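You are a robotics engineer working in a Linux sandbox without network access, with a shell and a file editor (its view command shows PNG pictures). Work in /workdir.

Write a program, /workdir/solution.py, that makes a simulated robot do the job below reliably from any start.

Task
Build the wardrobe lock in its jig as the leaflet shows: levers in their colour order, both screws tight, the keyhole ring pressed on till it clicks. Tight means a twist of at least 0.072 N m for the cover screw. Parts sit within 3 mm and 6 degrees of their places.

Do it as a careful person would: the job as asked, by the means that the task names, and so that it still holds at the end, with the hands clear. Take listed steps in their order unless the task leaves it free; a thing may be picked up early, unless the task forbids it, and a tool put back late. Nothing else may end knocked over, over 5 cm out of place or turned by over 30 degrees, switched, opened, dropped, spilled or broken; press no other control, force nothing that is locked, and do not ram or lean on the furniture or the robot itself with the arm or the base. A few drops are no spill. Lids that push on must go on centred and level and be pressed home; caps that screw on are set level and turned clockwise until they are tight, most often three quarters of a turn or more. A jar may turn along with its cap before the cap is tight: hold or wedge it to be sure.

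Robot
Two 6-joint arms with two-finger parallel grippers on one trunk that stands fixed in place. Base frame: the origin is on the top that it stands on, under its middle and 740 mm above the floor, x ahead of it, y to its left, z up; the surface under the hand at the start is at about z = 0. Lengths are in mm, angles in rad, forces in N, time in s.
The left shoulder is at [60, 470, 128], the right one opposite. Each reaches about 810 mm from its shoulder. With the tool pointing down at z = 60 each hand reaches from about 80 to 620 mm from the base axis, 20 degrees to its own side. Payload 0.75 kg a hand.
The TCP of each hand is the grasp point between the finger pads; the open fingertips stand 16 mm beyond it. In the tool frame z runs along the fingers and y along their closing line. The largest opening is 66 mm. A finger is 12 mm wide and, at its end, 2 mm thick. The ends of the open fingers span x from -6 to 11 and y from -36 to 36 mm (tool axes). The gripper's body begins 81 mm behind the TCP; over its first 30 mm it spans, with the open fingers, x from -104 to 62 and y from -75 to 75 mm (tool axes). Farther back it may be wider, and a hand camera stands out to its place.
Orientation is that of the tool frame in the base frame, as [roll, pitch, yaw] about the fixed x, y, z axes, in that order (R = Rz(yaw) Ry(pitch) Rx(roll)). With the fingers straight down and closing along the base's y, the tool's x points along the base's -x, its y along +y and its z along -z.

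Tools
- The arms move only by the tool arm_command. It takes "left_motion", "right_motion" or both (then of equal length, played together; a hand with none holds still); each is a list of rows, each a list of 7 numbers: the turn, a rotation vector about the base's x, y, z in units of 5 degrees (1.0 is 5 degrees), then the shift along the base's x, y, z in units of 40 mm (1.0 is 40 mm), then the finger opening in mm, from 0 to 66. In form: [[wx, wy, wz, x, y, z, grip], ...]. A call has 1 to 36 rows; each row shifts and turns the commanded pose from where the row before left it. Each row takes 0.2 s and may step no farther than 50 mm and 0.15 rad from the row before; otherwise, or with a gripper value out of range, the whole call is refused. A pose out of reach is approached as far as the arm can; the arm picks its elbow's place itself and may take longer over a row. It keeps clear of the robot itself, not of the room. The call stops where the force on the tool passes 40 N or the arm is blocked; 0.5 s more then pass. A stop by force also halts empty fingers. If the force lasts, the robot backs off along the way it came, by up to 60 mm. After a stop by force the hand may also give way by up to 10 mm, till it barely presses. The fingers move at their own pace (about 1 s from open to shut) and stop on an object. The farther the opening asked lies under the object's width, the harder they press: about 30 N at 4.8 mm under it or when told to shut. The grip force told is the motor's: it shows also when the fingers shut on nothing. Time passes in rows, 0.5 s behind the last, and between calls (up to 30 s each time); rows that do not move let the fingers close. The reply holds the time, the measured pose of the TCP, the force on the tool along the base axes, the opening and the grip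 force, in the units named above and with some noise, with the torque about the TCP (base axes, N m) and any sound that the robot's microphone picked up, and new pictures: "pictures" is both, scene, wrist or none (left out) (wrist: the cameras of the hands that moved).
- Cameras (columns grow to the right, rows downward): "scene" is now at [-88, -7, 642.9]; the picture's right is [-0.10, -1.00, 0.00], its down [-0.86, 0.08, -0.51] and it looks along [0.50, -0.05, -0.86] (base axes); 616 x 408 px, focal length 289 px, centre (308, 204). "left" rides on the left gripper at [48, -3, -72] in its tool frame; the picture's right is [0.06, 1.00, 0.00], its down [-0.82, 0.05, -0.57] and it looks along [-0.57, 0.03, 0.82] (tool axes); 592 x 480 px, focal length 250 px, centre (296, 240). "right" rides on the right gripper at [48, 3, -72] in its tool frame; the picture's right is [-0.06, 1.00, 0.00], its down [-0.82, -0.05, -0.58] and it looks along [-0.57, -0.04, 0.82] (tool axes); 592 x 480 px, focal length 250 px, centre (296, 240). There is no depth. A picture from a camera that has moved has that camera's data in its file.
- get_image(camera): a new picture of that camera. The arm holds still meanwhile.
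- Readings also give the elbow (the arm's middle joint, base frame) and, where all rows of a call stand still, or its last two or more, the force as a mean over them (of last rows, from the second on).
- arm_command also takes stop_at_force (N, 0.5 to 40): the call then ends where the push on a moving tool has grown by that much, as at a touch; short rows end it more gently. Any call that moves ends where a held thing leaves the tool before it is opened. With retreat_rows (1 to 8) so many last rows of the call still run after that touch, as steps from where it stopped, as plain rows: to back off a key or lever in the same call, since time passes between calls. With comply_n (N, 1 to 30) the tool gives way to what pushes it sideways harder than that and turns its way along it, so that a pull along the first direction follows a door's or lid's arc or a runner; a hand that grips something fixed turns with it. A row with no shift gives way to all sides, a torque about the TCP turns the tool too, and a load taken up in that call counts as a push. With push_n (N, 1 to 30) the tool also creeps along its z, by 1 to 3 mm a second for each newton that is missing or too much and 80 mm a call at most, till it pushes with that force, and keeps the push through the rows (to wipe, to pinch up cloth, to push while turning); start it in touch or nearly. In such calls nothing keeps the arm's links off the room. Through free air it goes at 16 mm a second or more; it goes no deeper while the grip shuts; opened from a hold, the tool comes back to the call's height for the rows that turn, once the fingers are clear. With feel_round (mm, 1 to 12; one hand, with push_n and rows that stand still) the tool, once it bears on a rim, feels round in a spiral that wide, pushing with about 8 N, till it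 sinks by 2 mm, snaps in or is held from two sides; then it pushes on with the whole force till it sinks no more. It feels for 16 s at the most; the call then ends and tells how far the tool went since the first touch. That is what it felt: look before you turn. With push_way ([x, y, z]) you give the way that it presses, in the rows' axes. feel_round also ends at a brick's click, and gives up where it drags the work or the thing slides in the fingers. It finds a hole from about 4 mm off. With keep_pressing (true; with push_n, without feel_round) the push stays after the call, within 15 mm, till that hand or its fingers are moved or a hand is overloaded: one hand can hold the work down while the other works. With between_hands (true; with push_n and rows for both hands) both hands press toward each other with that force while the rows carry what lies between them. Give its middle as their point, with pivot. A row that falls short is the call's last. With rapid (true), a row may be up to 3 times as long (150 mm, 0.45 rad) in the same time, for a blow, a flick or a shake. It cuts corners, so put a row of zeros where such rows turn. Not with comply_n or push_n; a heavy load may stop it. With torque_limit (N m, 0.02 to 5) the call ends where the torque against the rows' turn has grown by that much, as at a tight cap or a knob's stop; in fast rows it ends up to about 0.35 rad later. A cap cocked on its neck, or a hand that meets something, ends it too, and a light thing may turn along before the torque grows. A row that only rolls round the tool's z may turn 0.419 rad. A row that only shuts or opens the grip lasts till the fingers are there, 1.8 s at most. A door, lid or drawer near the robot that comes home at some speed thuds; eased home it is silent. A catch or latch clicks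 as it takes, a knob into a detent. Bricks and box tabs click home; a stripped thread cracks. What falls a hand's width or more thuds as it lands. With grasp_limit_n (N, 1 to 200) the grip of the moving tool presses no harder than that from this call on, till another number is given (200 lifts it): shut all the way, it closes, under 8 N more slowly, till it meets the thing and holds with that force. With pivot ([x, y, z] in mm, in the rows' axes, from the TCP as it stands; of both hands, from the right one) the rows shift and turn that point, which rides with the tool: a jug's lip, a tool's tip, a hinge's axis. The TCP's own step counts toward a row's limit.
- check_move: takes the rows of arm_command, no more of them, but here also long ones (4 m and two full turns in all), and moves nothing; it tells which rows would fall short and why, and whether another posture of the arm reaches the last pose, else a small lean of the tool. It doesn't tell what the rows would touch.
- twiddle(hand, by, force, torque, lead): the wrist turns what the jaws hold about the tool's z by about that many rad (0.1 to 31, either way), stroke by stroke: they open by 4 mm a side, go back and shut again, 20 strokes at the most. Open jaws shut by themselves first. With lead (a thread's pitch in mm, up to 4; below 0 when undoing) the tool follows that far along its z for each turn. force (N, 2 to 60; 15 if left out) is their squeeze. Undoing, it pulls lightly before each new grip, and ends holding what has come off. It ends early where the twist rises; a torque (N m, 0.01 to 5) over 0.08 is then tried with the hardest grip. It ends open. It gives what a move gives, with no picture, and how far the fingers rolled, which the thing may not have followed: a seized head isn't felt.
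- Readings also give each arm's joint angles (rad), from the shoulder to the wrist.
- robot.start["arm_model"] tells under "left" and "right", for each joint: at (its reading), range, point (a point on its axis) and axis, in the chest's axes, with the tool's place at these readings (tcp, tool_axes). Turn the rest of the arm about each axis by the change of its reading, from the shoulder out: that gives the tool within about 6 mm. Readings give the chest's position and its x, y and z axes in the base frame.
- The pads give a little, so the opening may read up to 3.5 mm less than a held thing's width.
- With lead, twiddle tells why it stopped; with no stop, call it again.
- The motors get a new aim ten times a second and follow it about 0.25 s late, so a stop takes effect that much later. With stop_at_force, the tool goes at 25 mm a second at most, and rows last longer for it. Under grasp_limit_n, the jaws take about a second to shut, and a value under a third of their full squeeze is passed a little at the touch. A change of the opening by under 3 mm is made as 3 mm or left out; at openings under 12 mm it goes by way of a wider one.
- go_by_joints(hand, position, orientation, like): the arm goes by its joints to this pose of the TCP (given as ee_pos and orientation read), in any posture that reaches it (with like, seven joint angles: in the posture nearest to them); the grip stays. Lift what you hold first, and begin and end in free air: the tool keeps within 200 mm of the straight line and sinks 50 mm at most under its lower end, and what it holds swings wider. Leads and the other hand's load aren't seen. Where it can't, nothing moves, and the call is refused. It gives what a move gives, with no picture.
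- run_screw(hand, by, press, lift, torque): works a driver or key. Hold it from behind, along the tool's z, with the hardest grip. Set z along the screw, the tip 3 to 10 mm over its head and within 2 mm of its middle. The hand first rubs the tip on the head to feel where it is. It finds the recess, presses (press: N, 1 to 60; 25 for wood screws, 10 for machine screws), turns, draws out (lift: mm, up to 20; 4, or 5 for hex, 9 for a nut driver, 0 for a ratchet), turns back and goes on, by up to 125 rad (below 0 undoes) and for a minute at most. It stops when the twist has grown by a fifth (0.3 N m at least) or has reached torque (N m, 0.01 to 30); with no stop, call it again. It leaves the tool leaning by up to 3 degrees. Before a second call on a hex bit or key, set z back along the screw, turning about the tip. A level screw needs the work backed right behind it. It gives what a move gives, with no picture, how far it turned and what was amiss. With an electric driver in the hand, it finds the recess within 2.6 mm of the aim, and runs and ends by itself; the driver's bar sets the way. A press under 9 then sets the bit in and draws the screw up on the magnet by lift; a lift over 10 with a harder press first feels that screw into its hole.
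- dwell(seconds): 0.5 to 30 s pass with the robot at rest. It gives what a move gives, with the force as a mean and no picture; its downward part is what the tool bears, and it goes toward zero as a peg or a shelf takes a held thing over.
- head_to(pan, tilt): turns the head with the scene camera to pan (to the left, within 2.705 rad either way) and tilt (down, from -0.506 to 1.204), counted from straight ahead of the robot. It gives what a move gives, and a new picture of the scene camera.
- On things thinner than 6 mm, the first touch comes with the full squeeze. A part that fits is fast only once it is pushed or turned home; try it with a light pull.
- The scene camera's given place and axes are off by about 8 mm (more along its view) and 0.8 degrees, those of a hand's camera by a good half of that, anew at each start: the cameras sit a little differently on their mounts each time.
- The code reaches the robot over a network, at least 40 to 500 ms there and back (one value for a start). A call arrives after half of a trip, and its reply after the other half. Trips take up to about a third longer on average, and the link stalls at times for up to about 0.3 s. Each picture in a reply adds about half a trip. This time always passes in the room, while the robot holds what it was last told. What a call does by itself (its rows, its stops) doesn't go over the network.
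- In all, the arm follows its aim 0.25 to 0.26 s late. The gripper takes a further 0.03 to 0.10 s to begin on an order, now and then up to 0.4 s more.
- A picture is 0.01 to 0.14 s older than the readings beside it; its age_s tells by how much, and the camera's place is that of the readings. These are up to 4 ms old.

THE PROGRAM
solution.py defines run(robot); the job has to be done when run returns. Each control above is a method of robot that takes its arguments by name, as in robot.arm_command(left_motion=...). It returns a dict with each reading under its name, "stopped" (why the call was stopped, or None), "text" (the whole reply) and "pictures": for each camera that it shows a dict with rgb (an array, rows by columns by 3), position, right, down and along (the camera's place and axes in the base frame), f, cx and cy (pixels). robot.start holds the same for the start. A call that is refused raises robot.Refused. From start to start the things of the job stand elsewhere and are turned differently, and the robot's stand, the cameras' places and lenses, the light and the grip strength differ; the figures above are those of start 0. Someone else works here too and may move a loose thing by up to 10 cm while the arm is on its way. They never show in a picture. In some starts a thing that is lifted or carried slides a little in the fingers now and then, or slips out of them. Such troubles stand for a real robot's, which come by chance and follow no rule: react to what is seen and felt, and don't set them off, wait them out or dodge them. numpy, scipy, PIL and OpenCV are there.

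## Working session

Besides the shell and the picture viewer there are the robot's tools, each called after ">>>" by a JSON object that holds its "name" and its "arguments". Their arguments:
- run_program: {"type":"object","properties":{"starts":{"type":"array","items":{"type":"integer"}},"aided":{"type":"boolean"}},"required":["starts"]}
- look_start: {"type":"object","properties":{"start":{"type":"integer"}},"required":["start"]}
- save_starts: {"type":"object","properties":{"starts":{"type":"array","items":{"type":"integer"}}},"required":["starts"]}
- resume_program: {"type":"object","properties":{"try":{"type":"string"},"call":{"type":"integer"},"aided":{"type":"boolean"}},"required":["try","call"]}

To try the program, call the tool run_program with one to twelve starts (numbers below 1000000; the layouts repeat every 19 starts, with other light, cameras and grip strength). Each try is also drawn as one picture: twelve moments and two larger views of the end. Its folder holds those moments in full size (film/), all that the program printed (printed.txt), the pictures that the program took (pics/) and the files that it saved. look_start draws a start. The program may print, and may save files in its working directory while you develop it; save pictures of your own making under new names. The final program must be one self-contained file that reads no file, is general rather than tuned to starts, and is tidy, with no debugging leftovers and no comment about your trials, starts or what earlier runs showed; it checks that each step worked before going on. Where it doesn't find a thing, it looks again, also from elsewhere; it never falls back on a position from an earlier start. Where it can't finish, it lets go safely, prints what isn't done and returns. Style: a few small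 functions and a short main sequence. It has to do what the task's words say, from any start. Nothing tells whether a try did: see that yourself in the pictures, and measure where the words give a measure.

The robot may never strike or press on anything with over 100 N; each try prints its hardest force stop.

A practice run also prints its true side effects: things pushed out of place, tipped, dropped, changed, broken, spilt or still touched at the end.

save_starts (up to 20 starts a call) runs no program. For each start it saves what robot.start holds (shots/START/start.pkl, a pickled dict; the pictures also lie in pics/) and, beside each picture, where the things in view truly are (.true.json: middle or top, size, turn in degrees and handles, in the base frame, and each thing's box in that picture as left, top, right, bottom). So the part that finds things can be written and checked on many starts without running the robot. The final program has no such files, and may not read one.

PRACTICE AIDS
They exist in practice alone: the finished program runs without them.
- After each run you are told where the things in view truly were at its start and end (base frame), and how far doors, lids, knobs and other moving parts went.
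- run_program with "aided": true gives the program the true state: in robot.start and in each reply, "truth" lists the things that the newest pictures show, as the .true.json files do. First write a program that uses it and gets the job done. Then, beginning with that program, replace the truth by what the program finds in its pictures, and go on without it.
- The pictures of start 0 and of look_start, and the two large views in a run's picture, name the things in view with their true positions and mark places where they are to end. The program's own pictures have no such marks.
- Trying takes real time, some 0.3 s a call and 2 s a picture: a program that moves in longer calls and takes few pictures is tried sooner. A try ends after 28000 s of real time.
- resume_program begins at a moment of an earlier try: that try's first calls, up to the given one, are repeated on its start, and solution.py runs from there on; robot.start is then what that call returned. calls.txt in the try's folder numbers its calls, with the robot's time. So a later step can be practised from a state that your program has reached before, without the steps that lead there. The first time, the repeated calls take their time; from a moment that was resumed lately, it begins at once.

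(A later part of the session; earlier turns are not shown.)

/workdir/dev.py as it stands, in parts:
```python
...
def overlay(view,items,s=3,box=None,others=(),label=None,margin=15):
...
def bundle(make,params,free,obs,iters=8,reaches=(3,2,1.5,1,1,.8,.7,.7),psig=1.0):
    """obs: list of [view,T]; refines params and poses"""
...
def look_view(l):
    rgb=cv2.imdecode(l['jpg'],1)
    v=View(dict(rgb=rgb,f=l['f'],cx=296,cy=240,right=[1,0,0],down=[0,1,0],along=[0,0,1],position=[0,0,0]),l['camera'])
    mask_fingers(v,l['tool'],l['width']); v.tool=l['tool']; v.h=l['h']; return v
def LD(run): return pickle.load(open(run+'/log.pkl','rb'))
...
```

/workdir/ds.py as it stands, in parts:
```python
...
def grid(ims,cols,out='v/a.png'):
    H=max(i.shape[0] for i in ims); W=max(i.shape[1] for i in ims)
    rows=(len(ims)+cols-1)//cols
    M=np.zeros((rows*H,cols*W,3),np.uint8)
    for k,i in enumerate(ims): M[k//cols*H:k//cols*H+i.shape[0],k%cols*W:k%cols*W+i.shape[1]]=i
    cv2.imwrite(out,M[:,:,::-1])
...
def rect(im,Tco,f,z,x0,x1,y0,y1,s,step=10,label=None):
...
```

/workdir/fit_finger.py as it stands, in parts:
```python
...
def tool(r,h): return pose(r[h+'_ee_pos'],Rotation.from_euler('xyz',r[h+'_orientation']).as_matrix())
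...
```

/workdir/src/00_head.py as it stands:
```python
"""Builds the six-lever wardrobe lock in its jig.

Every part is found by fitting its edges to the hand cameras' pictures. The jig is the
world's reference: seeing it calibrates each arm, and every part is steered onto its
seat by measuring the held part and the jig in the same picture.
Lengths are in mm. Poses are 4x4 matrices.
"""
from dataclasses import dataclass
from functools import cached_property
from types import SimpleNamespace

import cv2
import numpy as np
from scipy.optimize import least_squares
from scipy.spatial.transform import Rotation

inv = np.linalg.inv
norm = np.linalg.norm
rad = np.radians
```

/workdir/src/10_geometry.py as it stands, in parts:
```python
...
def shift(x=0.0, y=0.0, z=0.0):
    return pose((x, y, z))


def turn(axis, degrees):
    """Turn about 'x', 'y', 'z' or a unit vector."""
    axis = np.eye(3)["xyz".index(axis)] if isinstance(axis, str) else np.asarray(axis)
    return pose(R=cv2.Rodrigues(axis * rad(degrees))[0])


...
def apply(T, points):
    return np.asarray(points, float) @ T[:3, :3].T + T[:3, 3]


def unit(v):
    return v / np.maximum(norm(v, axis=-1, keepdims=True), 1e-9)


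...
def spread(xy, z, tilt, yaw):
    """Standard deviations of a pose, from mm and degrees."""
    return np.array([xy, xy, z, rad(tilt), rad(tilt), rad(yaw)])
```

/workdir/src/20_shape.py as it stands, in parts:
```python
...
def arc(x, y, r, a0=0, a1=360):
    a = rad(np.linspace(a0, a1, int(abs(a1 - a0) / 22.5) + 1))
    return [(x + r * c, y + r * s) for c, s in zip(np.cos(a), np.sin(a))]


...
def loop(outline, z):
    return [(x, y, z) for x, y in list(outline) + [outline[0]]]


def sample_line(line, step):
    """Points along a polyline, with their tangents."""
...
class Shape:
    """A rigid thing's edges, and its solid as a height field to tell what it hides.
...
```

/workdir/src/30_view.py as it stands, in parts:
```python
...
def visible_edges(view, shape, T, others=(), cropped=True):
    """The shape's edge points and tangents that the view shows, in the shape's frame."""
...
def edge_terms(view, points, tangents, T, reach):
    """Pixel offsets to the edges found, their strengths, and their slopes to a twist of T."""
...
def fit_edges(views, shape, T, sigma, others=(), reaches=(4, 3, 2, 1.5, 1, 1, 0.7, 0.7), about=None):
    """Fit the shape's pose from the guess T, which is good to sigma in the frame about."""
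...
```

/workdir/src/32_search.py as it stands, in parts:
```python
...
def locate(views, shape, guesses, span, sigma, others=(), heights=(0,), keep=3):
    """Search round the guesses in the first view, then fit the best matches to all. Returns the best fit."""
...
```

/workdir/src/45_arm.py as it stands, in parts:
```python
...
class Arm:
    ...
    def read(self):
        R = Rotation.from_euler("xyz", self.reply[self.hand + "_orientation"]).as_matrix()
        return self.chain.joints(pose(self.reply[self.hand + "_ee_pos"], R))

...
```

```bash
cd /workdir && cat > fit_driver.py <<'E'
from dev import *
def make(p):
    prof=[(0.8,0),(p['rs'],p['z0']),(p['rs'],97),(p['r1'],97.01),(p['r2'],p['z2']),(p['r3'],p['z3']),(p['r4'],141),(p['r5'],p['z5']),(p['r6'],197),(p['r7'],203)]
    return Shape(lathes=[(0,0,0,prof)],lines=[loop(arc(0,0,r),z) for r,z in ((p['rs'],p['z0']),(p['rs'],p['zb']),(p['rc'],p['zc']),(p['r3'],p['z3']),(p['r5'],p['z5']))],step=2)
p=dict(rs=3,z0=4.5,zb=13.3,r1=10.5,r2=13.3,z2=103.2,r3=12.5,z3=122,r4=15.3,r5=16.6,z5=187,r6=13.3,r7=6,rc=12,zc=99.5)
sh=make(p); obs=[]
D=shift(336,-294,15.5)@turn('z',3)@shift(99)@turn('y',-90)
L=LD('runs/032_start4')
for i in (10,11,12,13):
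    v=look_view(L['looks'][i]); f=locate([v],sh,[D],8,[1,4,4,rad(3),rad(1),rad(.1)]); obs.append([v,f.T]); print(f.score)
for run,ids,a0 in (('033',[10,11],None),('035',[10,12,13,14,15,16,17,18,19,20],[81,84,86,75,56,37,17,6,0,0]),('036',[10,12],[0,0])):
    L=LD('runs/%s_start4'%run)
    for k,i in enumerate(ids):
        v=look_view(L['looks'][i])
        if a0 is None: f=locate([v],sh,[D],8,[1,4,4,rad(3),rad(1),rad(.1)])
        else:
            gs=[v.tool@shift(x,0,6+z)@turn('y',a-a0[k])@shift(z=177)@turn('y',180) for x in (-9,-6,-3,0) for z in (-6,-3,0,3) for a in (-6,-3,0,3,6)]
            f=locate([v],sh,gs,1.5,spread(1.5,1.5,3,3),keep=5)
        h=inv(v.tool)@f.T; print(run,i,'%.2f'%f.score,f.count,h[:3,3],apply(h,(0,0,177))); obs.append([v,f.T])
p=bundle(make,p,[k for k in p if k not in('z0',)],obs,psig=0.6)
sh=make(p)
for v,T in obs[-6:]: h=inv(v.tool)@T; print(h[:3,3],apply(h,(0,0,177)))
grid([overlay(v,[(sh,T)],s=480) for v,T in [obs[i] for i in (1,4,6,10,12,13,15,17)]],4)
E
python fit_driver.py
```

```text
0.5773512857764109
0.5262858520212832
0.572546094986069
0.5251879645707229
033 10 0.42 372 [-175.61   -1.65   59.95] [ 1.37 -1.81 57.35]
033 11 0.44 291 [-181.7    -0.12    8.29] [-4.72  0.37  5.91]
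035 10 0.62 275 [-175.37    4.42   41.63] [-2.75  0.44  2.68]
035 12 0.66 275 [-176.56    3.17   34.05] [-2.46  0.66  2.26]
035 13 0.63 278 [-178.83    2.04   25.95] [-3.33  0.56  3.03]
035 14 0.50 173 [-170.12    1.52   63.68] [-4.76  1.44  0.55]
035 15 0.50 114 [-146.3     2.69   97.8 ] [ 0.62  0.43 -0.88]
035 16 0.27 55 [-102.23    1.3   146.47] [-3.01 -0.45 -0.09]
035 17 0.38 112 [-40.09   2.57 176.34] [-5.68  0.4   2.73]
035 18 0.44 145 [-14.6    3.61 175.71] [-5.6   0.28 -1.03]
035 19 0.59 204 [ -2.46   4.03 176.16] [-6.41  0.31 -0.76]
035 20 0.62 207 [ -2.28   4.09 176.33] [-6.52  0.21 -0.57]
036 10 0.61 209 [ -2.12   4.2  176.31] [-6.47  0.4  -0.59]
036 12 0.59 210 [ -0.3    3.1  175.64] [-6.37  0.42 -1.24]
scores [0.76 0.64 0.73 0.63 0.59 0.61 0.63 0.67 0.65 0.59 0.61 0.2  0.43 0.5  0.62 0.67 0.66 0.65]
rs=2.70(0.03), zb=13.38(0.42), r1=10.27(0.38), r2=13.26(0.09), z2=103.39(0.46), r3=12.35(0.08), z3=122.36(0.30), r4=15.78(0.08), r5=16.57(0.09), z5=186.57(0.16), r6=14.48(0.12), r7=6.11(0.10), rc=12.02(0.13), zc=99.10(0.32)
[-41.49   7.05 176.34] [-6.57 -0.31  2.98]
[-16.21   5.93 175.22] [-5.75  0.07 -1.37]
[ -1.89   3.96 176.69] [-7.02  0.24 -0.19]
[ -1.75   4.03 176.76] [-7.05  0.25 -0.12]
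[ -1.6    4.1  176.82] [-7.07  0.4  -0.05]
[  0.94   2.88 176.9 ] [-7.38  0.39  0.11]
```

View /workdir/v/a.png

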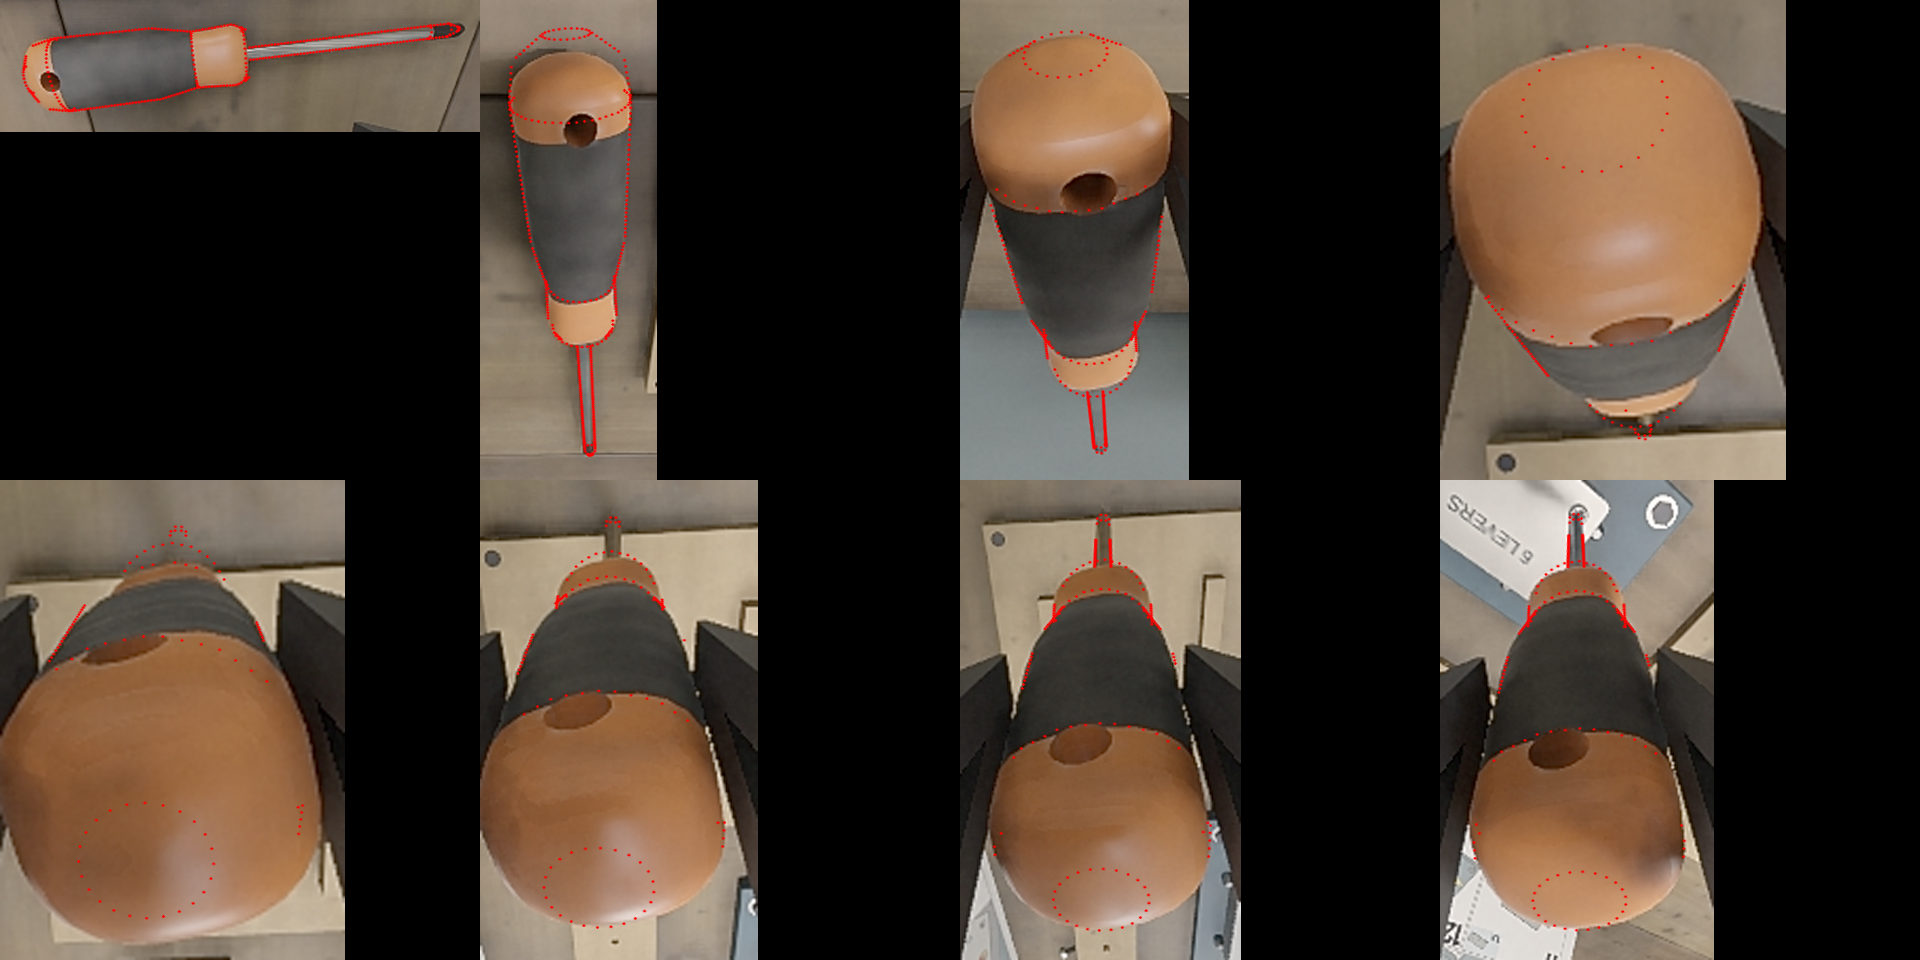

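```bash
cd /workdir && cat > src/22_loft.py <<'E'


class Loft(Shape):
    """A smooth body along z. Each section is z, radius and how far its four corners bulge.

    Sections listed in seams are edges; all other edges are its outline.
    """

    def __init__(self, sections, seams):
        a = np.linspace(0, 2 * np.pi, 49)
        z, r, bulge = PchipInterpolator(range(len(sections)), sections)(np.arange(0, len(sections) - 0.99, 1 / 8)).T[..., None]
        r = r * (1 + bulge * np.sin(2 * a) ** 2)
        self.skin = np.dstack([r * np.cos(a), r * np.sin(a), z + 0 * a])
        self.normals = unit(np.cross(*np.gradient(self.skin, axis=(1, 0))))
        super().__init__(lathes=[(0, 0, 0, [(r, z) for z, r, _ in sections])], lines=[self.skin[8 * i] for i in seams])
        self.seams = [sample_line(self.skin[8 * i], self.step) for i in seams]

    def edges(self, eye):
        facing = (self.normals * (eye - self.skin)).sum(2, keepdims=True)
        samples, skin = list(self.seams), np.dstack([self.skin, self.normals, facing])
        for a, b in ((skin[:, :-1], skin[:, 1:]), (skin[:-1], skin[1:])):
            crossing = a[..., 6] * b[..., 6] < 0
            a, b = a[crossing], b[crossing]
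            outline = a + (b - a) * a[:, 6:] / (a - b)[:, 6:]
            samples.append((outline[:, :3], unit(np.cross(outline[:, 3:6], eye - outline[:, :3]))))
        return (np.vstack(part) for part in zip(*samples))
E
sed -i 's/^from scipy.optimize import least_squares/from scipy.interpolate import PchipInterpolator\nfrom scipy.optimize import least_squares/' src/00_head.py
cat > fit_driver.py <<'E'
from dev import *
from scipy.spatial import cKDTree
def make(p):
    S=[(0,0.7,0),(p['z1'],p['rs'],0),(p['z2'],p['rs'],0),(96.5,p['rs'],0),(97,p['r4'],p['b1']),(100,p['r5'],p['b1']),(105,p['r6'],p['b1']),(115,p['r7'],p['b1']),(p['z8'],p['r8'],p['b2']),(142,p['r9'],p['b3']),(165,p['r10'],p['b3']),(p['z11'],p['r11'],p['b3']),(196,p['r12'],p['b3']),(201.5,p['r13'],p['b3']),(p['z14'],1,0)]
    return Loft(S,(2,8,11))
p=dict(z1=5,rs=2.8,z2=13.3,r4=8,r5=11.8,r6=12.9,r7=12.1,z8=122.3,r8=12.2,r9=15.2,r10=15.8,z11=186.5,r11=16.1,r12=14,r13=9,z14=204,b1=.06,b2=.08,b3=.1)
sh=make(p); obs=[]
D=shift(336,-294,15.5)@turn('z',3)@shift(99)@turn('y',-90)
L=LD('runs/032_start4')
for i in (10,11,12,13):
    v=look_view(L['looks'][i]); f=locate([v],sh,[D],8,[1,4,4,rad(3),rad(1),rad(3)]); obs.append([v,f.T]); print(f.score)
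for run,ids,a0 in (('033',[10,11],None),('035',[10,12,13,14,15,16,17,18,19,20],[81,84,86,75,56,37,17,6,0,0]),('036',[10,12],[0,0])):
    L=LD('runs/%s_start4'%run)
    for k,i in enumerate(ids):
        v=look_view(L['looks'][i])
        if a0 is None: f=locate([v],sh,[D],8,[1,4,4,rad(3),rad(1),rad(3)])
        else:
            gs=[v.tool@shift(x,0,6+z)@turn('y',a-a0[k])@shift(z=177)@turn('y',180) for x in (-9,-6,-3,0) for z in (-6,-3,0,3) for a in (-6,-3,0,3,6)]
            f=locate([v],sh,gs,1.5,spread(1.5,1.5,3,3),keep=5)
        h=inv(v.tool)@f.T; print(run,i,'%.2f'%f.score,f.count,h[:3,3],apply(h,(0,0,177))); obs.append([v,f.T])
free=list(p); p0=dict(p); sg=np.array([.03 if k[0]=='b' else .7 for k in free])
for reach in (3,2,1.5,1,1,.8,.7,.7):
    sh=make(p); H=np.diag(1/sg**2); g=np.array([p0[k]-p[k] for k in free])/sg**2; sc=[]
    dS=[(make({**p,k:p[k]+1e-4}).skin-sh.skin).reshape(-1,3)/1e-4 for k in free]; tree=cKDTree(sh.skin.reshape(-1,3))
    for o in obs:
        f=fit_edges([o[0]],sh,o[1],spread(10,10,5,5),reaches=(reach,reach)); T=o[1]=f.T; sc.append(f.score)
        P,t=visible_edges(o[0],sh,T); off,st,J=edge_terms(o[0],P,t,T,reach); idx=tree.query(P)[1]
        K=np.array([(d[idx]*J[:,:3]).sum(1) for d in dS]).T; w=st/(1+(off/(.6*reach))**2)**2
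        A=J.T*w@J+np.diag(1/spread(10,10,5,5)**2); B=J.T*w@K
        H+=K.T*w@K-B.T@np.linalg.solve(A,B); g+=K.T@(w*off)-B.T@np.linalg.solve(A,J.T@(w*off))
    for k,x in zip(free,np.linalg.solve(H,g)): p[k]+=x
print(np.array(sc)); print({k:round(float(v),2) for k,v in p.items()}); sh=make(p)
for v,T in obs[:6]: print(T[:3,3],apply(T,(0,0,177)),T[2,:3])
for v,T in obs[6:]: h=inv(v.tool)@T; print(h[:3,3],apply(h,(0,0,177)))
grid([overlay(v,[(sh,T)],s=400) for v,T in [obs[i] for i in (1,4,6,10,12,13,15,17)]],4)
E
python fit_driver.py
```

```text
0.6835849565456759
0.6633668512035369
0.7719083290882894
0.6236343797485429
033 10 0.55 353 [-173.84   -3.39   62.68] [ 3.02 -1.61 55.73]
033 11 0.40 295 [-173.22   -0.43    8.73] [3.73 0.53 4.79]
035 10 0.66 272 [-176.69    4.21   44.3 ] [-4.16  0.58  4.95]
035 12 0.66 273 [-178.9     3.51   35.23] [-4.37  0.43  5.93]
035 13 0.63 275 [-179.53    1.48   29.2 ] [-4.19  0.57  5.04]
035 14 0.61 260 [-172.08    4.04   57.78] [-3.44  0.71  4.13]
035 15 0.48 225 [-151.56    2.46  102.34] [-4.16  0.38  4.36]
035 16 0.53 69 [-127.69    1.67  132.31] [-6.28 -0.84  3.55]
035 17 0.61 100 [-84.28   0.36 162.22] [-9.    0.47  2.03]
035 18 0.45 256 [-18.14   1.57 180.23] [-8.82  1.    3.48]
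035 19 0.58 254 [ -6.99   3.88 177.53] [-6.2   0.8   0.56]
035 20 0.58 267 [ -2.76   4.28 179.97] [-9.48  0.6   3.13]
036 10 0.57 265 [ -2.45   4.37 180.04] [-9.56  0.78  3.22]
036 12 0.62 261 [ -2.03   2.65 178.47] [-7.99  0.47  1.58]
[0.8  0.79 0.91 0.79 0.69 0.45 0.73 0.76 0.73 0.72 0.49 0.59 0.67 0.51 0.68 0.71 0.71 0.66]
{'z1': 4.47, 'rs': 2.86, 'z2': 13.85, 'r4': 7.2, 'r5': 12.08, 'r6': 13.34, 'r7': 12.32, 'z8': 121.2, 'r8': 12.45, 'r9': 15.81, 'r10': 16.5, 'z11': 185.84, 'r11': 16.78, 'r12': 14.8, 'r13': 8.61, 'z14': 204.62, 'b1': 0.09, 'b2': 0.1, 'b3': 0.09}
[ 434.07 -290.63    8.15] [ 257.26 -297.59   12.37] [ 0.99 -0.14  0.02]
[ 434.72 -287.34   14.09] [ 258.14 -299.22   11.59] [ 0.94 -0.33 -0.01]
[ 434.75 -290.48   12.29] [ 257.92 -297.73    9.37] [ 1.   -0.09 -0.02]
[ 434.94 -290.49   13.61] [ 258.08 -297.14   10.95] [ 0.99  0.14 -0.02]
[ 435.39 -290.56    7.26] [ 258.64 -298.01   13.19] [ 0.98 -0.18  0.03]
[ 432.33 -289.94   10.89] [ 255.59 -298.97   13.79] [ 0.99 -0.14  0.02]
[-178.56    4.47   43.23] [-5.09  0.02  8.34]
[-179.35    3.59   36.08] [-4.73  0.08  7.37]
[-180.31    1.68   29.41] [-4.71  0.18  7.24]
[-174.28    4.69   57.14] [-4.53  0.08  7.21]
[-154.      2.89  103.87] [-5.71  0.13  7.27]
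[-128.54  -13.99  135.46] [-7.97 -1.84  6.45]
[-94.92   2.44 159.97] [-11.19   0.33   4.04]
[-18.3    3.44 181.68] [-10.56   0.67   4.87]
[ -3.05   4.41 181.06] [-11.18   0.3    4.29]
[ -3.06   4.32 180.78] [-10.88   0.33   4.  ]
[ -2.84   4.54 180.84] [-10.99   0.43   4.07]
[ -0.98   2.74 179.58] [-10.7    0.5    2.87]
```

View /workdir/v/a.png

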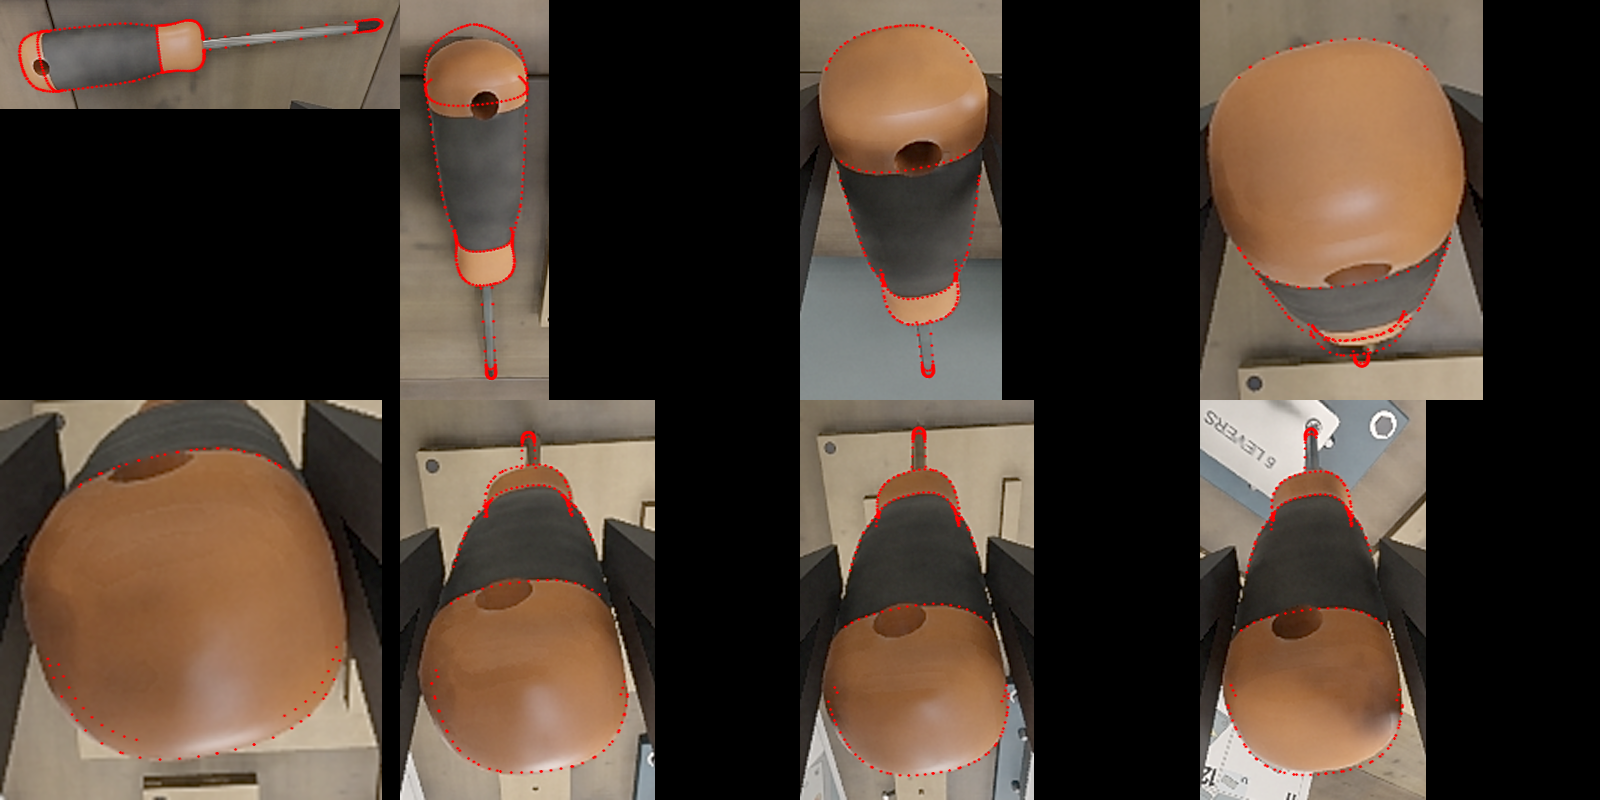

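```bash
cd /workdir && cat > src/22_loft.py <<'E'


class Loft(Shape):
    """A smooth body along z. Each section is z, radius and how far its four corners bulge.

    Its edges are its outline and the sections listed in seams.
    """

    def __init__(self, sections, seams):
        a = np.linspace(0, 2 * np.pi, 49)
        knots = np.r_[0, np.cumsum(norm(np.diff(sections, axis=0), axis=1))]

        def rings(at):
            z, r, bulge = PchipInterpolator(knots, sections)(at).T[..., None]
            r = r * (1 + bulge * np.sin(2 * a) ** 2)
            return np.dstack([r * np.cos(a), r * np.sin(a), z + 0 * a])
        super().__init__(lathes=[(0, 0, 0, [(r, z) for z, r, _ in sections])])
        self.skin = rings(np.linspace(0, knots[-1], int(knots[-1] / 2)))
        self.normals = unit(np.cross(*np.gradient(self.skin, axis=(1, 0))))
        self.seams = [sample_line(ring, self.step) for ring in rings(knots[seams])]

    def edges(self, eye):
        facing = (self.normals * (eye - self.skin)).sum(2)
        samples, skin = list(self.seams), np.dstack([self.skin, self.normals, facing])
        for a, b in ((skin[:, :-1], skin[:, 1:]), (skin[:-1], skin[1:])):
            crossing = a[..., 6] * b[..., 6] < 0
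            a, b = a[crossing], b[crossing]
            outline = a + (b - a) * a[:, 6:] / (a - b)[:, 6:]
            samples.append((outline[:, :3], unit(np.cross(outline[:, 3:6], eye - outline[:, :3]))))
        return (np.vstack(part) for part in zip(*samples))
E
python - <<'E'
s=open('fit_driver.py').read()
s=s.replace('(2,8,11)','[2,8,11]').replace("r10=15.8,z11=186.5,r11=16.1","r10=15.6,z11=185,r11=15.7").replace("sg=np.array([.03 if k[0]=='b' else .7 for k in free])","sg=np.array([.03 if k[0]=='b' else .02 if k=='r11' else 3 if k[0]=='z' else .7 for k in free])")
s=s.replace("(96.5,p['rs'],0),(97,p['r4'],p['b1']),(100,p['r5'],p['b1']),(105,","(p['zc']-.5,p['rs'],0),(p['zc'],p['r4'],p['b1']),(p['zc']+3,p['r5'],p['b1']),(p['zc']+8,").replace("(196,p['r12']","(p['z14']-8,p['r12']").replace("(201.5,p","(p['z14']-2.5,p").replace("z14=204,","z14=201,zc=96,")
s=s.replace("f=fit_edges([o[0]],sh,o[1],spread(10,10,5,5),reaches=(reach,reach))","f=max([fit_edges([o[0]],sh,o[1]@shift(0,0,150)@shift(x,0,z)@turn('y',a)@shift(0,0,-150),spread(10,10,5,5),reaches=(2*reach,2*reach,reach,reach)) for x,z,a in ((0,0,0),(3,0,0),(-3,0,0),(0,4,0),(0,-4,0),(0,0,3),(0,0,-3))],key=lambda f:f.merit)")
open('fit_driver.py','w').write(s)
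E
python fit_driver.py | tail -20
```

```text
[0.76 0.69 0.76 0.69 0.64 0.71 0.73 0.72 0.72 0.69 0.74 0.7  0.64 0.67 0.7  0.73 0.69 0.72]
{'z1': 3.93, 'rs': 2.66, 'z2': 13.27, 'r4': 7.76, 'r5': 11.56, 'r6': 12.65, 'r7': 11.68, 'z8': 119.24, 'r8': 11.94, 'r9': 15.01, 'r10': 15.47, 'z11': 182.74, 'r11': 15.7, 'r12': 14.29, 'r13': 8.76, 'z14': 196.95, 'zc': 95.62, 'b1': 0.1, 'b2': 0.09, 'b3': 0.1}
[ 437.84 -290.83   30.32] [ 261.35 -297.55   18.63] [ 0.99 -0.09 -0.07]
[ 432.54 -289.99    5.83] [ 256.29 -295.95   20.93] [ 0.99 -0.15  0.09]
[ 432.23 -290.7     6.37] [ 255.93 -297.81   20.45] [ 0.97 -0.24  0.08]
[ 433.28 -289.73    7.6 ] [ 256.54 -298.25   12.01] [0.96 0.26 0.02]
[ 430.58 -289.92    4.24] [ 254.57 -298.03   21.09] [ 0.98 -0.18  0.1 ]
[ 430.66 -289.94    7.68] [ 254.15 -298.79   17.45] [ 0.98 -0.19  0.06]
[-169.95    4.21   38.73] [ 3.18 -0.01  2.14]
[-170.85    3.61   31.8 ] [3.5  0.12 1.54]
[-171.68    2.44   25.61] [3.63 0.22 1.33]
[-165.38    4.37   52.02] [3.82 0.29 0.2 ]
[-142.63    6.18  101.36] [ 1.91 -0.06 -0.62]
[-111.57    5.22  138.26] [-1.88  0.11 -0.56]
[-48.47   5.29 166.47] [-3.82  0.38 -4.74]
[-17.87   6.16 170.19] [-5.25  0.11 -6.26]
[ -1.06   4.26 171.07] [-7.47  0.3  -5.77]
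[ -2.51   4.07 170.64] [-6.53  0.35 -6.28]
[  0.46   4.52 171.14] [-7.74  0.35 -5.62]
[ -0.15   2.63 170.89] [-6.82  0.65 -5.97]
```

View /workdir/v/a.png

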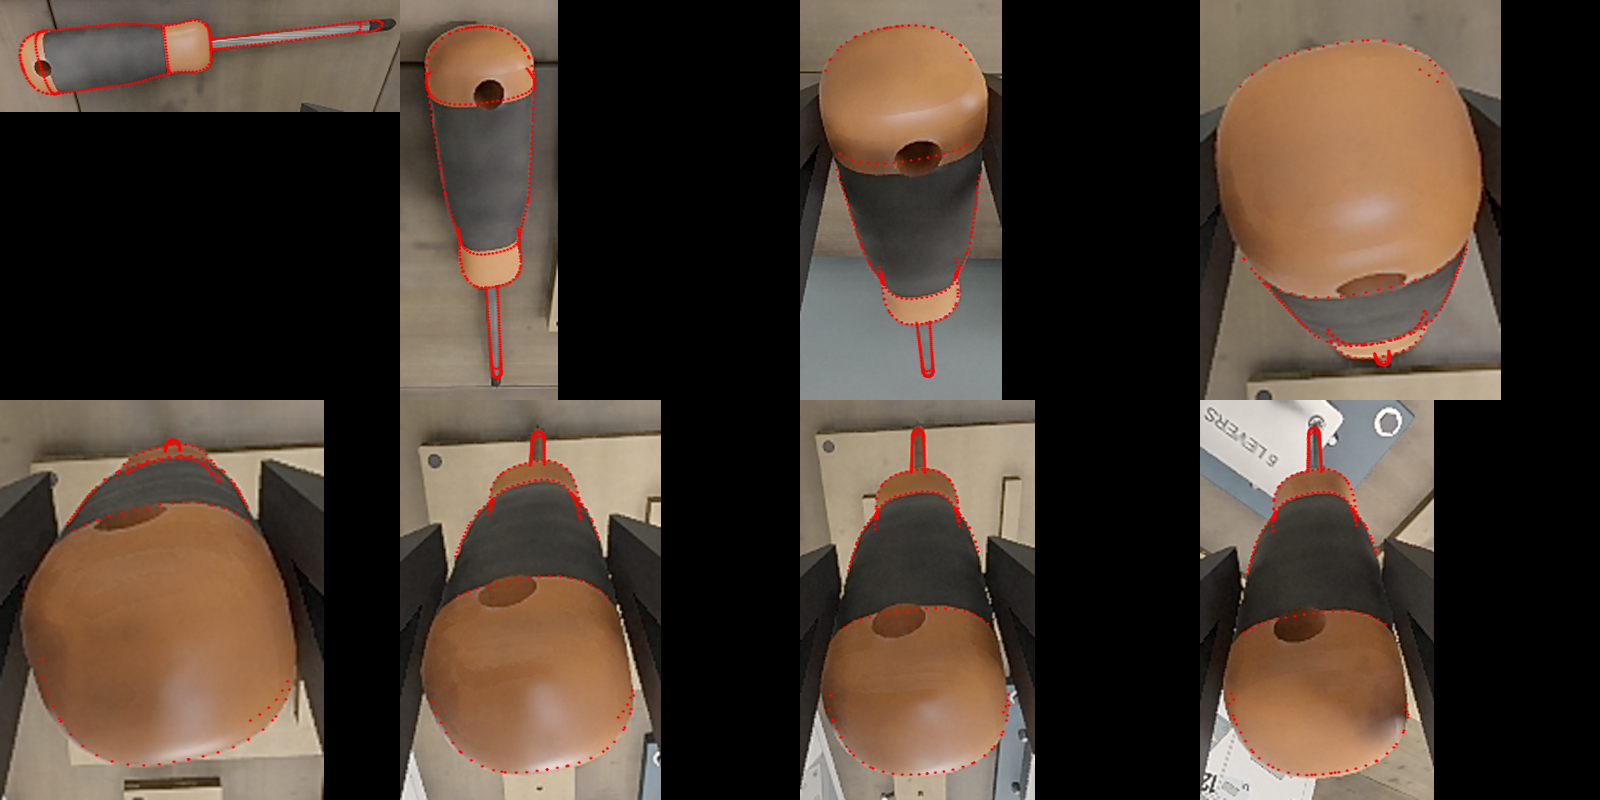

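```bash
cd /workdir && python - <<'E'
s=open('fit_driver.py').read()
s=s.replace("z11=185","z11=185.7").replace("z14=201,zc=96,","z14=203.7,zc=96.7,").replace("z8=122.3","z8=121.8").replace(".02 if k=='r11' else 3 if k[0]=='z'",".03 if k in('z14','zc','z8','z2') else .5 if k[0]=='z'")
s=s.replace("(2*reach,2*reach,reach,reach)) for","(2*reach,2*reach,reach,reach)) if not any(o is q for q in obs[:6]) else fit_edges([o[0]],sh,D0@shift(0,x/3,z/2),[.02,3,1,rad(2),rad(.02),rad(3)],reaches=(2,1.5,reach,reach)) for")
s=s.replace("free=list(p);","D0=fit_edges([o[0] for o in obs[:4]],sh,D,spread(3,3,2,2),reaches=(4,3,3,2,2,2)).T; print(D0)\nfree=list(p);").replace("A=J.T*w@J+np.diag(1/spread(10,10,5,5)**2)","A=J.T*w@J+np.diag(1/(np.array([.02,3,1,rad(2),rad(.02),rad(3)]) if any(o is q for q in obs[:6]) else spread(10,10,5,5))**2)")
open('fit_driver.py','w').write(s)
E
python fit_driver.py | tail -24
```

```text
[[   0.01   -0.05   -1.    434.73]
 [   0.01    1.     -0.05 -289.83]
 [   1.     -0.01    0.01   10.21]
 [   0.      0.      0.      1.  ]]
[0.72 0.56 0.69 0.58 0.55 0.5  0.71 0.74 0.76 0.73 0.74 0.74 0.64 0.7  0.69 0.75 0.72 0.71]
{'z1': 4.91, 'rs': 2.8, 'z2': 13.3, 'r4': 7.71, 'r5': 11.64, 'r6': 13.38, 'r7': 12.22, 'z8': 121.8, 'r8': 12.6, 'r9': 15.56, 'r10': 16.3, 'z11': 185.74, 'r11': 16.44, 'r12': 14.4, 'r13': 8.29, 'z14': 203.7, 'zc': 96.7, 'b1': 0.08, 'b2': 0.08, 'b3': 0.1}
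[ 435.07 -290.8    10.22] [ 258.19 -297.36   11.37] [ 1.   -0.03  0.01]
[ 434.47 -290.01   10.22] [ 257.69 -298.73   11.41] [ 1.   -0.06  0.01]
[ 434.31 -290.8    10.23] [ 257.44 -297.56   11.39] [ 1.   -0.02  0.01]
[ 434.6  -289.76   10.21] [ 257.76 -297.31   11.38] [ 1.   -0.01  0.01]
[ 435.36 -290.23   10.21] [ 258.5  -297.26   11.38] [ 1.   -0.02  0.01]
[ 436.72 -289.81   10.2 ] [ 259.92 -298.16   11.38] [ 1.   -0.02  0.01]
[-176.85    4.13   44.18] [-3.98  0.07  6.36]
[-178.1     3.75   36.62] [-3.8   0.1   6.02]
[-179.43    2.48   28.94] [-3.91  0.08  6.19]
[-172.96    4.69   56.77] [-3.52  0.15  5.77]
[-149.78    6.38  107.65] [-4.68  0.03  6.47]
[-130.23   -6.07  125.08] [-3.76 -0.86  1.35]
[-51.7    5.55 175.11] [-7.95  0.42  3.68]
[-19.16   6.17 179.76] [-9.49  0.29  3.12]
[ -2.64   4.33 179.91] [-10.36   0.41   3.12]
[ -2.75   4.28 179.71] [-10.18   0.29   2.91]
[ -2.42   4.43 179.62] [-10.13   0.5    2.83]
[ -0.88   2.72 179.32] [-10.21   0.57   2.57]
```

View /workdir/v/a.png

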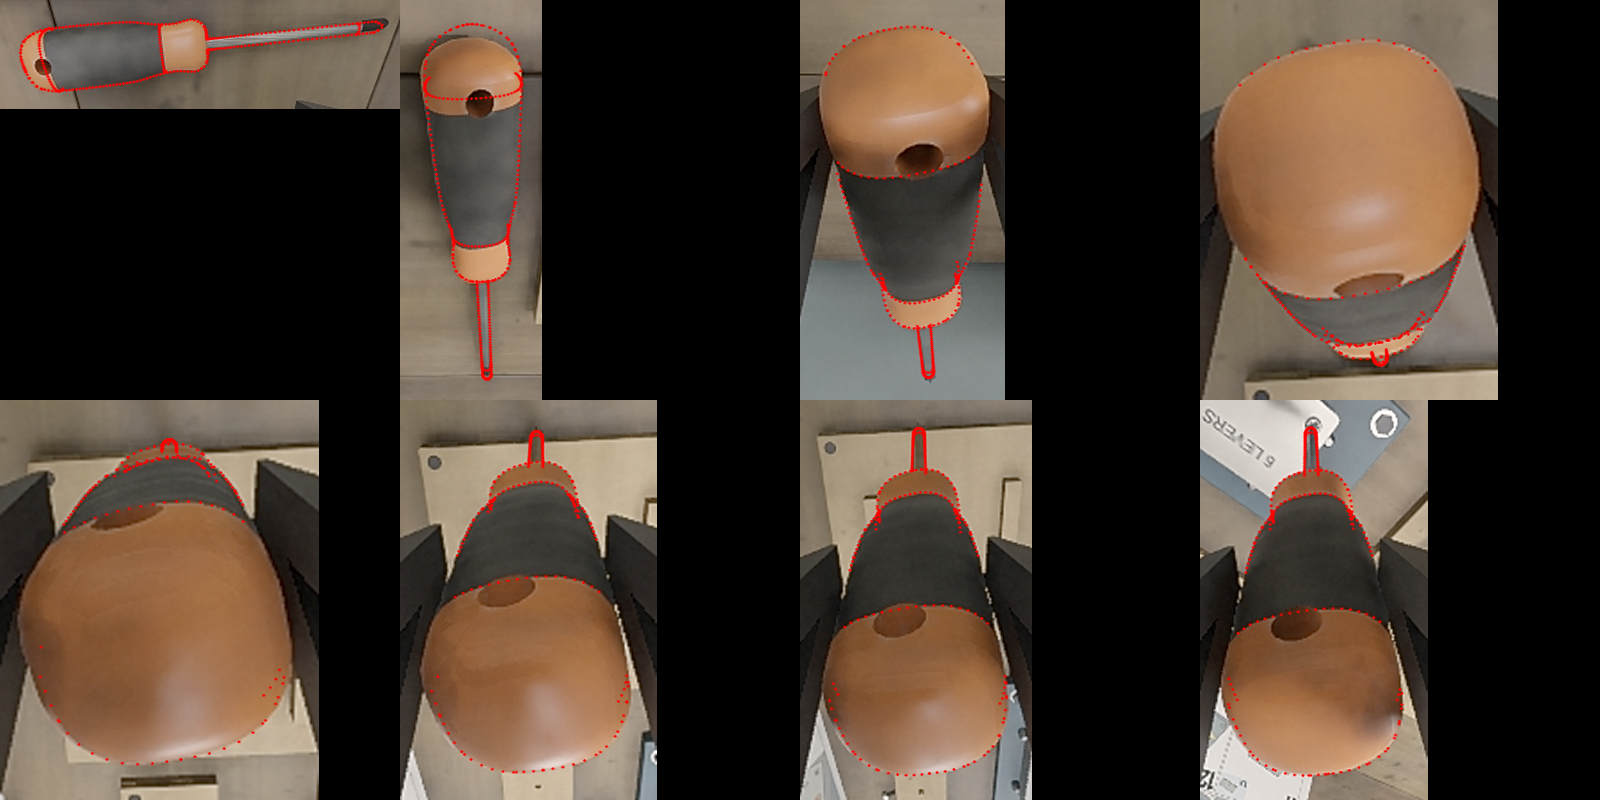

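```bash
cd /workdir && python - <<'E'
s=open('src/22_loft.py').read()
s=s.replace("def __init__(self, sections, seams):","def __init__(self, sections, seams, oval):").replace("(1 + bulge * np.sin(2 * a) ** 2)","(1 + bulge * (np.sin(2 * a) ** 2 + oval * np.sin(a) ** 2))")
open('src/22_loft.py','w').write(s)
s=open('fit_driver.py').read()
s=s.replace("[2,8,11])","[2,8,11],p['oval'])").replace("b1=.06","oval=.6,b1=.06").replace("; print(D0)","; D0=shift(0,-1,0)@D")
s=s.replace("fit_edges([o[0]],sh,D0@shift(0,x/3,z/2),[.02,3,1,rad(2),rad(.02),rad(3)],reaches=(2,1.5,reach,reach))","fit_edges([o[0]],sh,D0@shift(a/2,x/3,z),[.3,3,1,rad(2),rad(.02),rad(3)],reaches=(2,1.5,reach,reach))").replace("np.array([.02,3,1","np.array([.3,3,1")
open('fit_driver.py','w').write(s)
E
python fit_driver.py | tail -20
```

```text
[0.7  0.49 0.72 0.59 0.51 0.46 0.71 0.72 0.76 0.71 0.71 0.63 0.62 0.71 0.74 0.78 0.76 0.73]
{'z1': 4.77, 'rs': 2.78, 'z2': 13.3, 'r4': 7.47, 'r5': 11.35, 'r6': 12.49, 'r7': 11.43, 'z8': 121.8, 'r8': 11.78, 'r9': 14.79, 'r10': 15.41, 'z11': 185.68, 'r11': 15.81, 'r12': 13.99, 'r13': 8.18, 'z14': 203.7, 'zc': 96.7, 'oval': 0.83, 'b1': 0.08, 'b2': 0.09, 'b3': 0.08}
[ 434.56 -290.82   14.02] [ 257.68 -297.47   14.  ] [ 1.   -0.01 -0.  ]
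[ 435.44 -288.45   13.96] [ 258.73 -298.51   13.97] [ 1.   -0.02  0.  ]
[ 433.99 -290.7    13.96] [ 257.13 -297.54   13.95] [ 1. -0. -0.]
[ 434.38 -290.49   15.48] [ 257.52 -297.49   15.48] [ 1. -0. -0.]
[ 434.64 -290.55   13.98] [ 257.79 -297.78   13.98] [ 1. -0. -0.]
[ 434.4  -290.02   13.96] [ 257.59 -298.22   13.95] [ 1.   -0.01 -0.  ]
[-177.26    4.26   42.33] [-3.97  0.19  6.49]
[-178.19    3.71   35.15] [-3.66  0.23  5.87]
[-178.99    2.51   28.77] [-3.58  0.19  5.24]
[-172.32    4.83   56.05] [-3.03  0.3   4.57]
[-148.29    6.35  105.97] [-3.55  0.12  4.27]
[-83.41   7.6  162.51] [-3.46 -0.18  4.78]
[-50.15   5.63 173.59] [-6.54  0.25  2.13]
[-18.81   6.21 178.4 ] [-8.21  0.    1.83]
[ -2.46   4.36 178.71] [-9.14  0.11  1.89]
[ -2.58   4.28 178.65] [-9.08  0.12  1.82]
[ -2.33   4.48 178.68] [-9.11  0.28  1.86]
[ -0.4    2.78 178.29] [-9.14  0.37  1.52]
```

View /workdir/v/a.png

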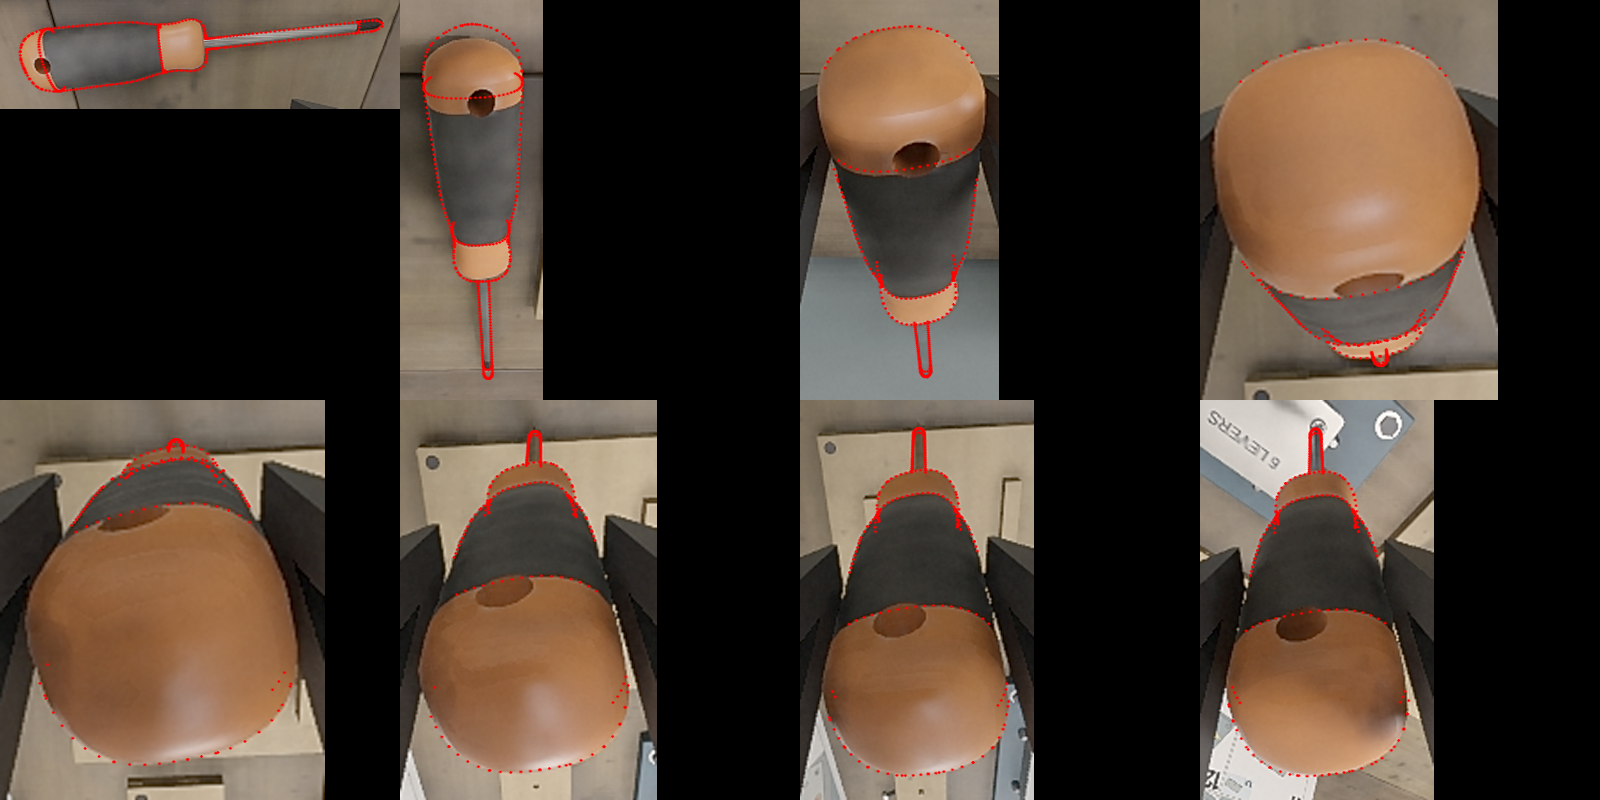

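```bash
cd /workdir && cat > t.py <<'E'
from dev import *
ims=[]
for run,i in (('032',10),('032',11),('032',12),('032',13),('033',10),('033',11)):
    v=look_view(LD('runs/%s_start4'%run)['looks'][i]); T=shift(336,-295,0)@turn('z',2.3)
    ims.append(rect(v.rgb,inv(v.camera)@T,v.f,15,-125,125,-22,22,5,label=str(apply(inv(T),v.eye).astype(int))))
grid(ims,1)
E
python t.py
```

```text
(no output)
```

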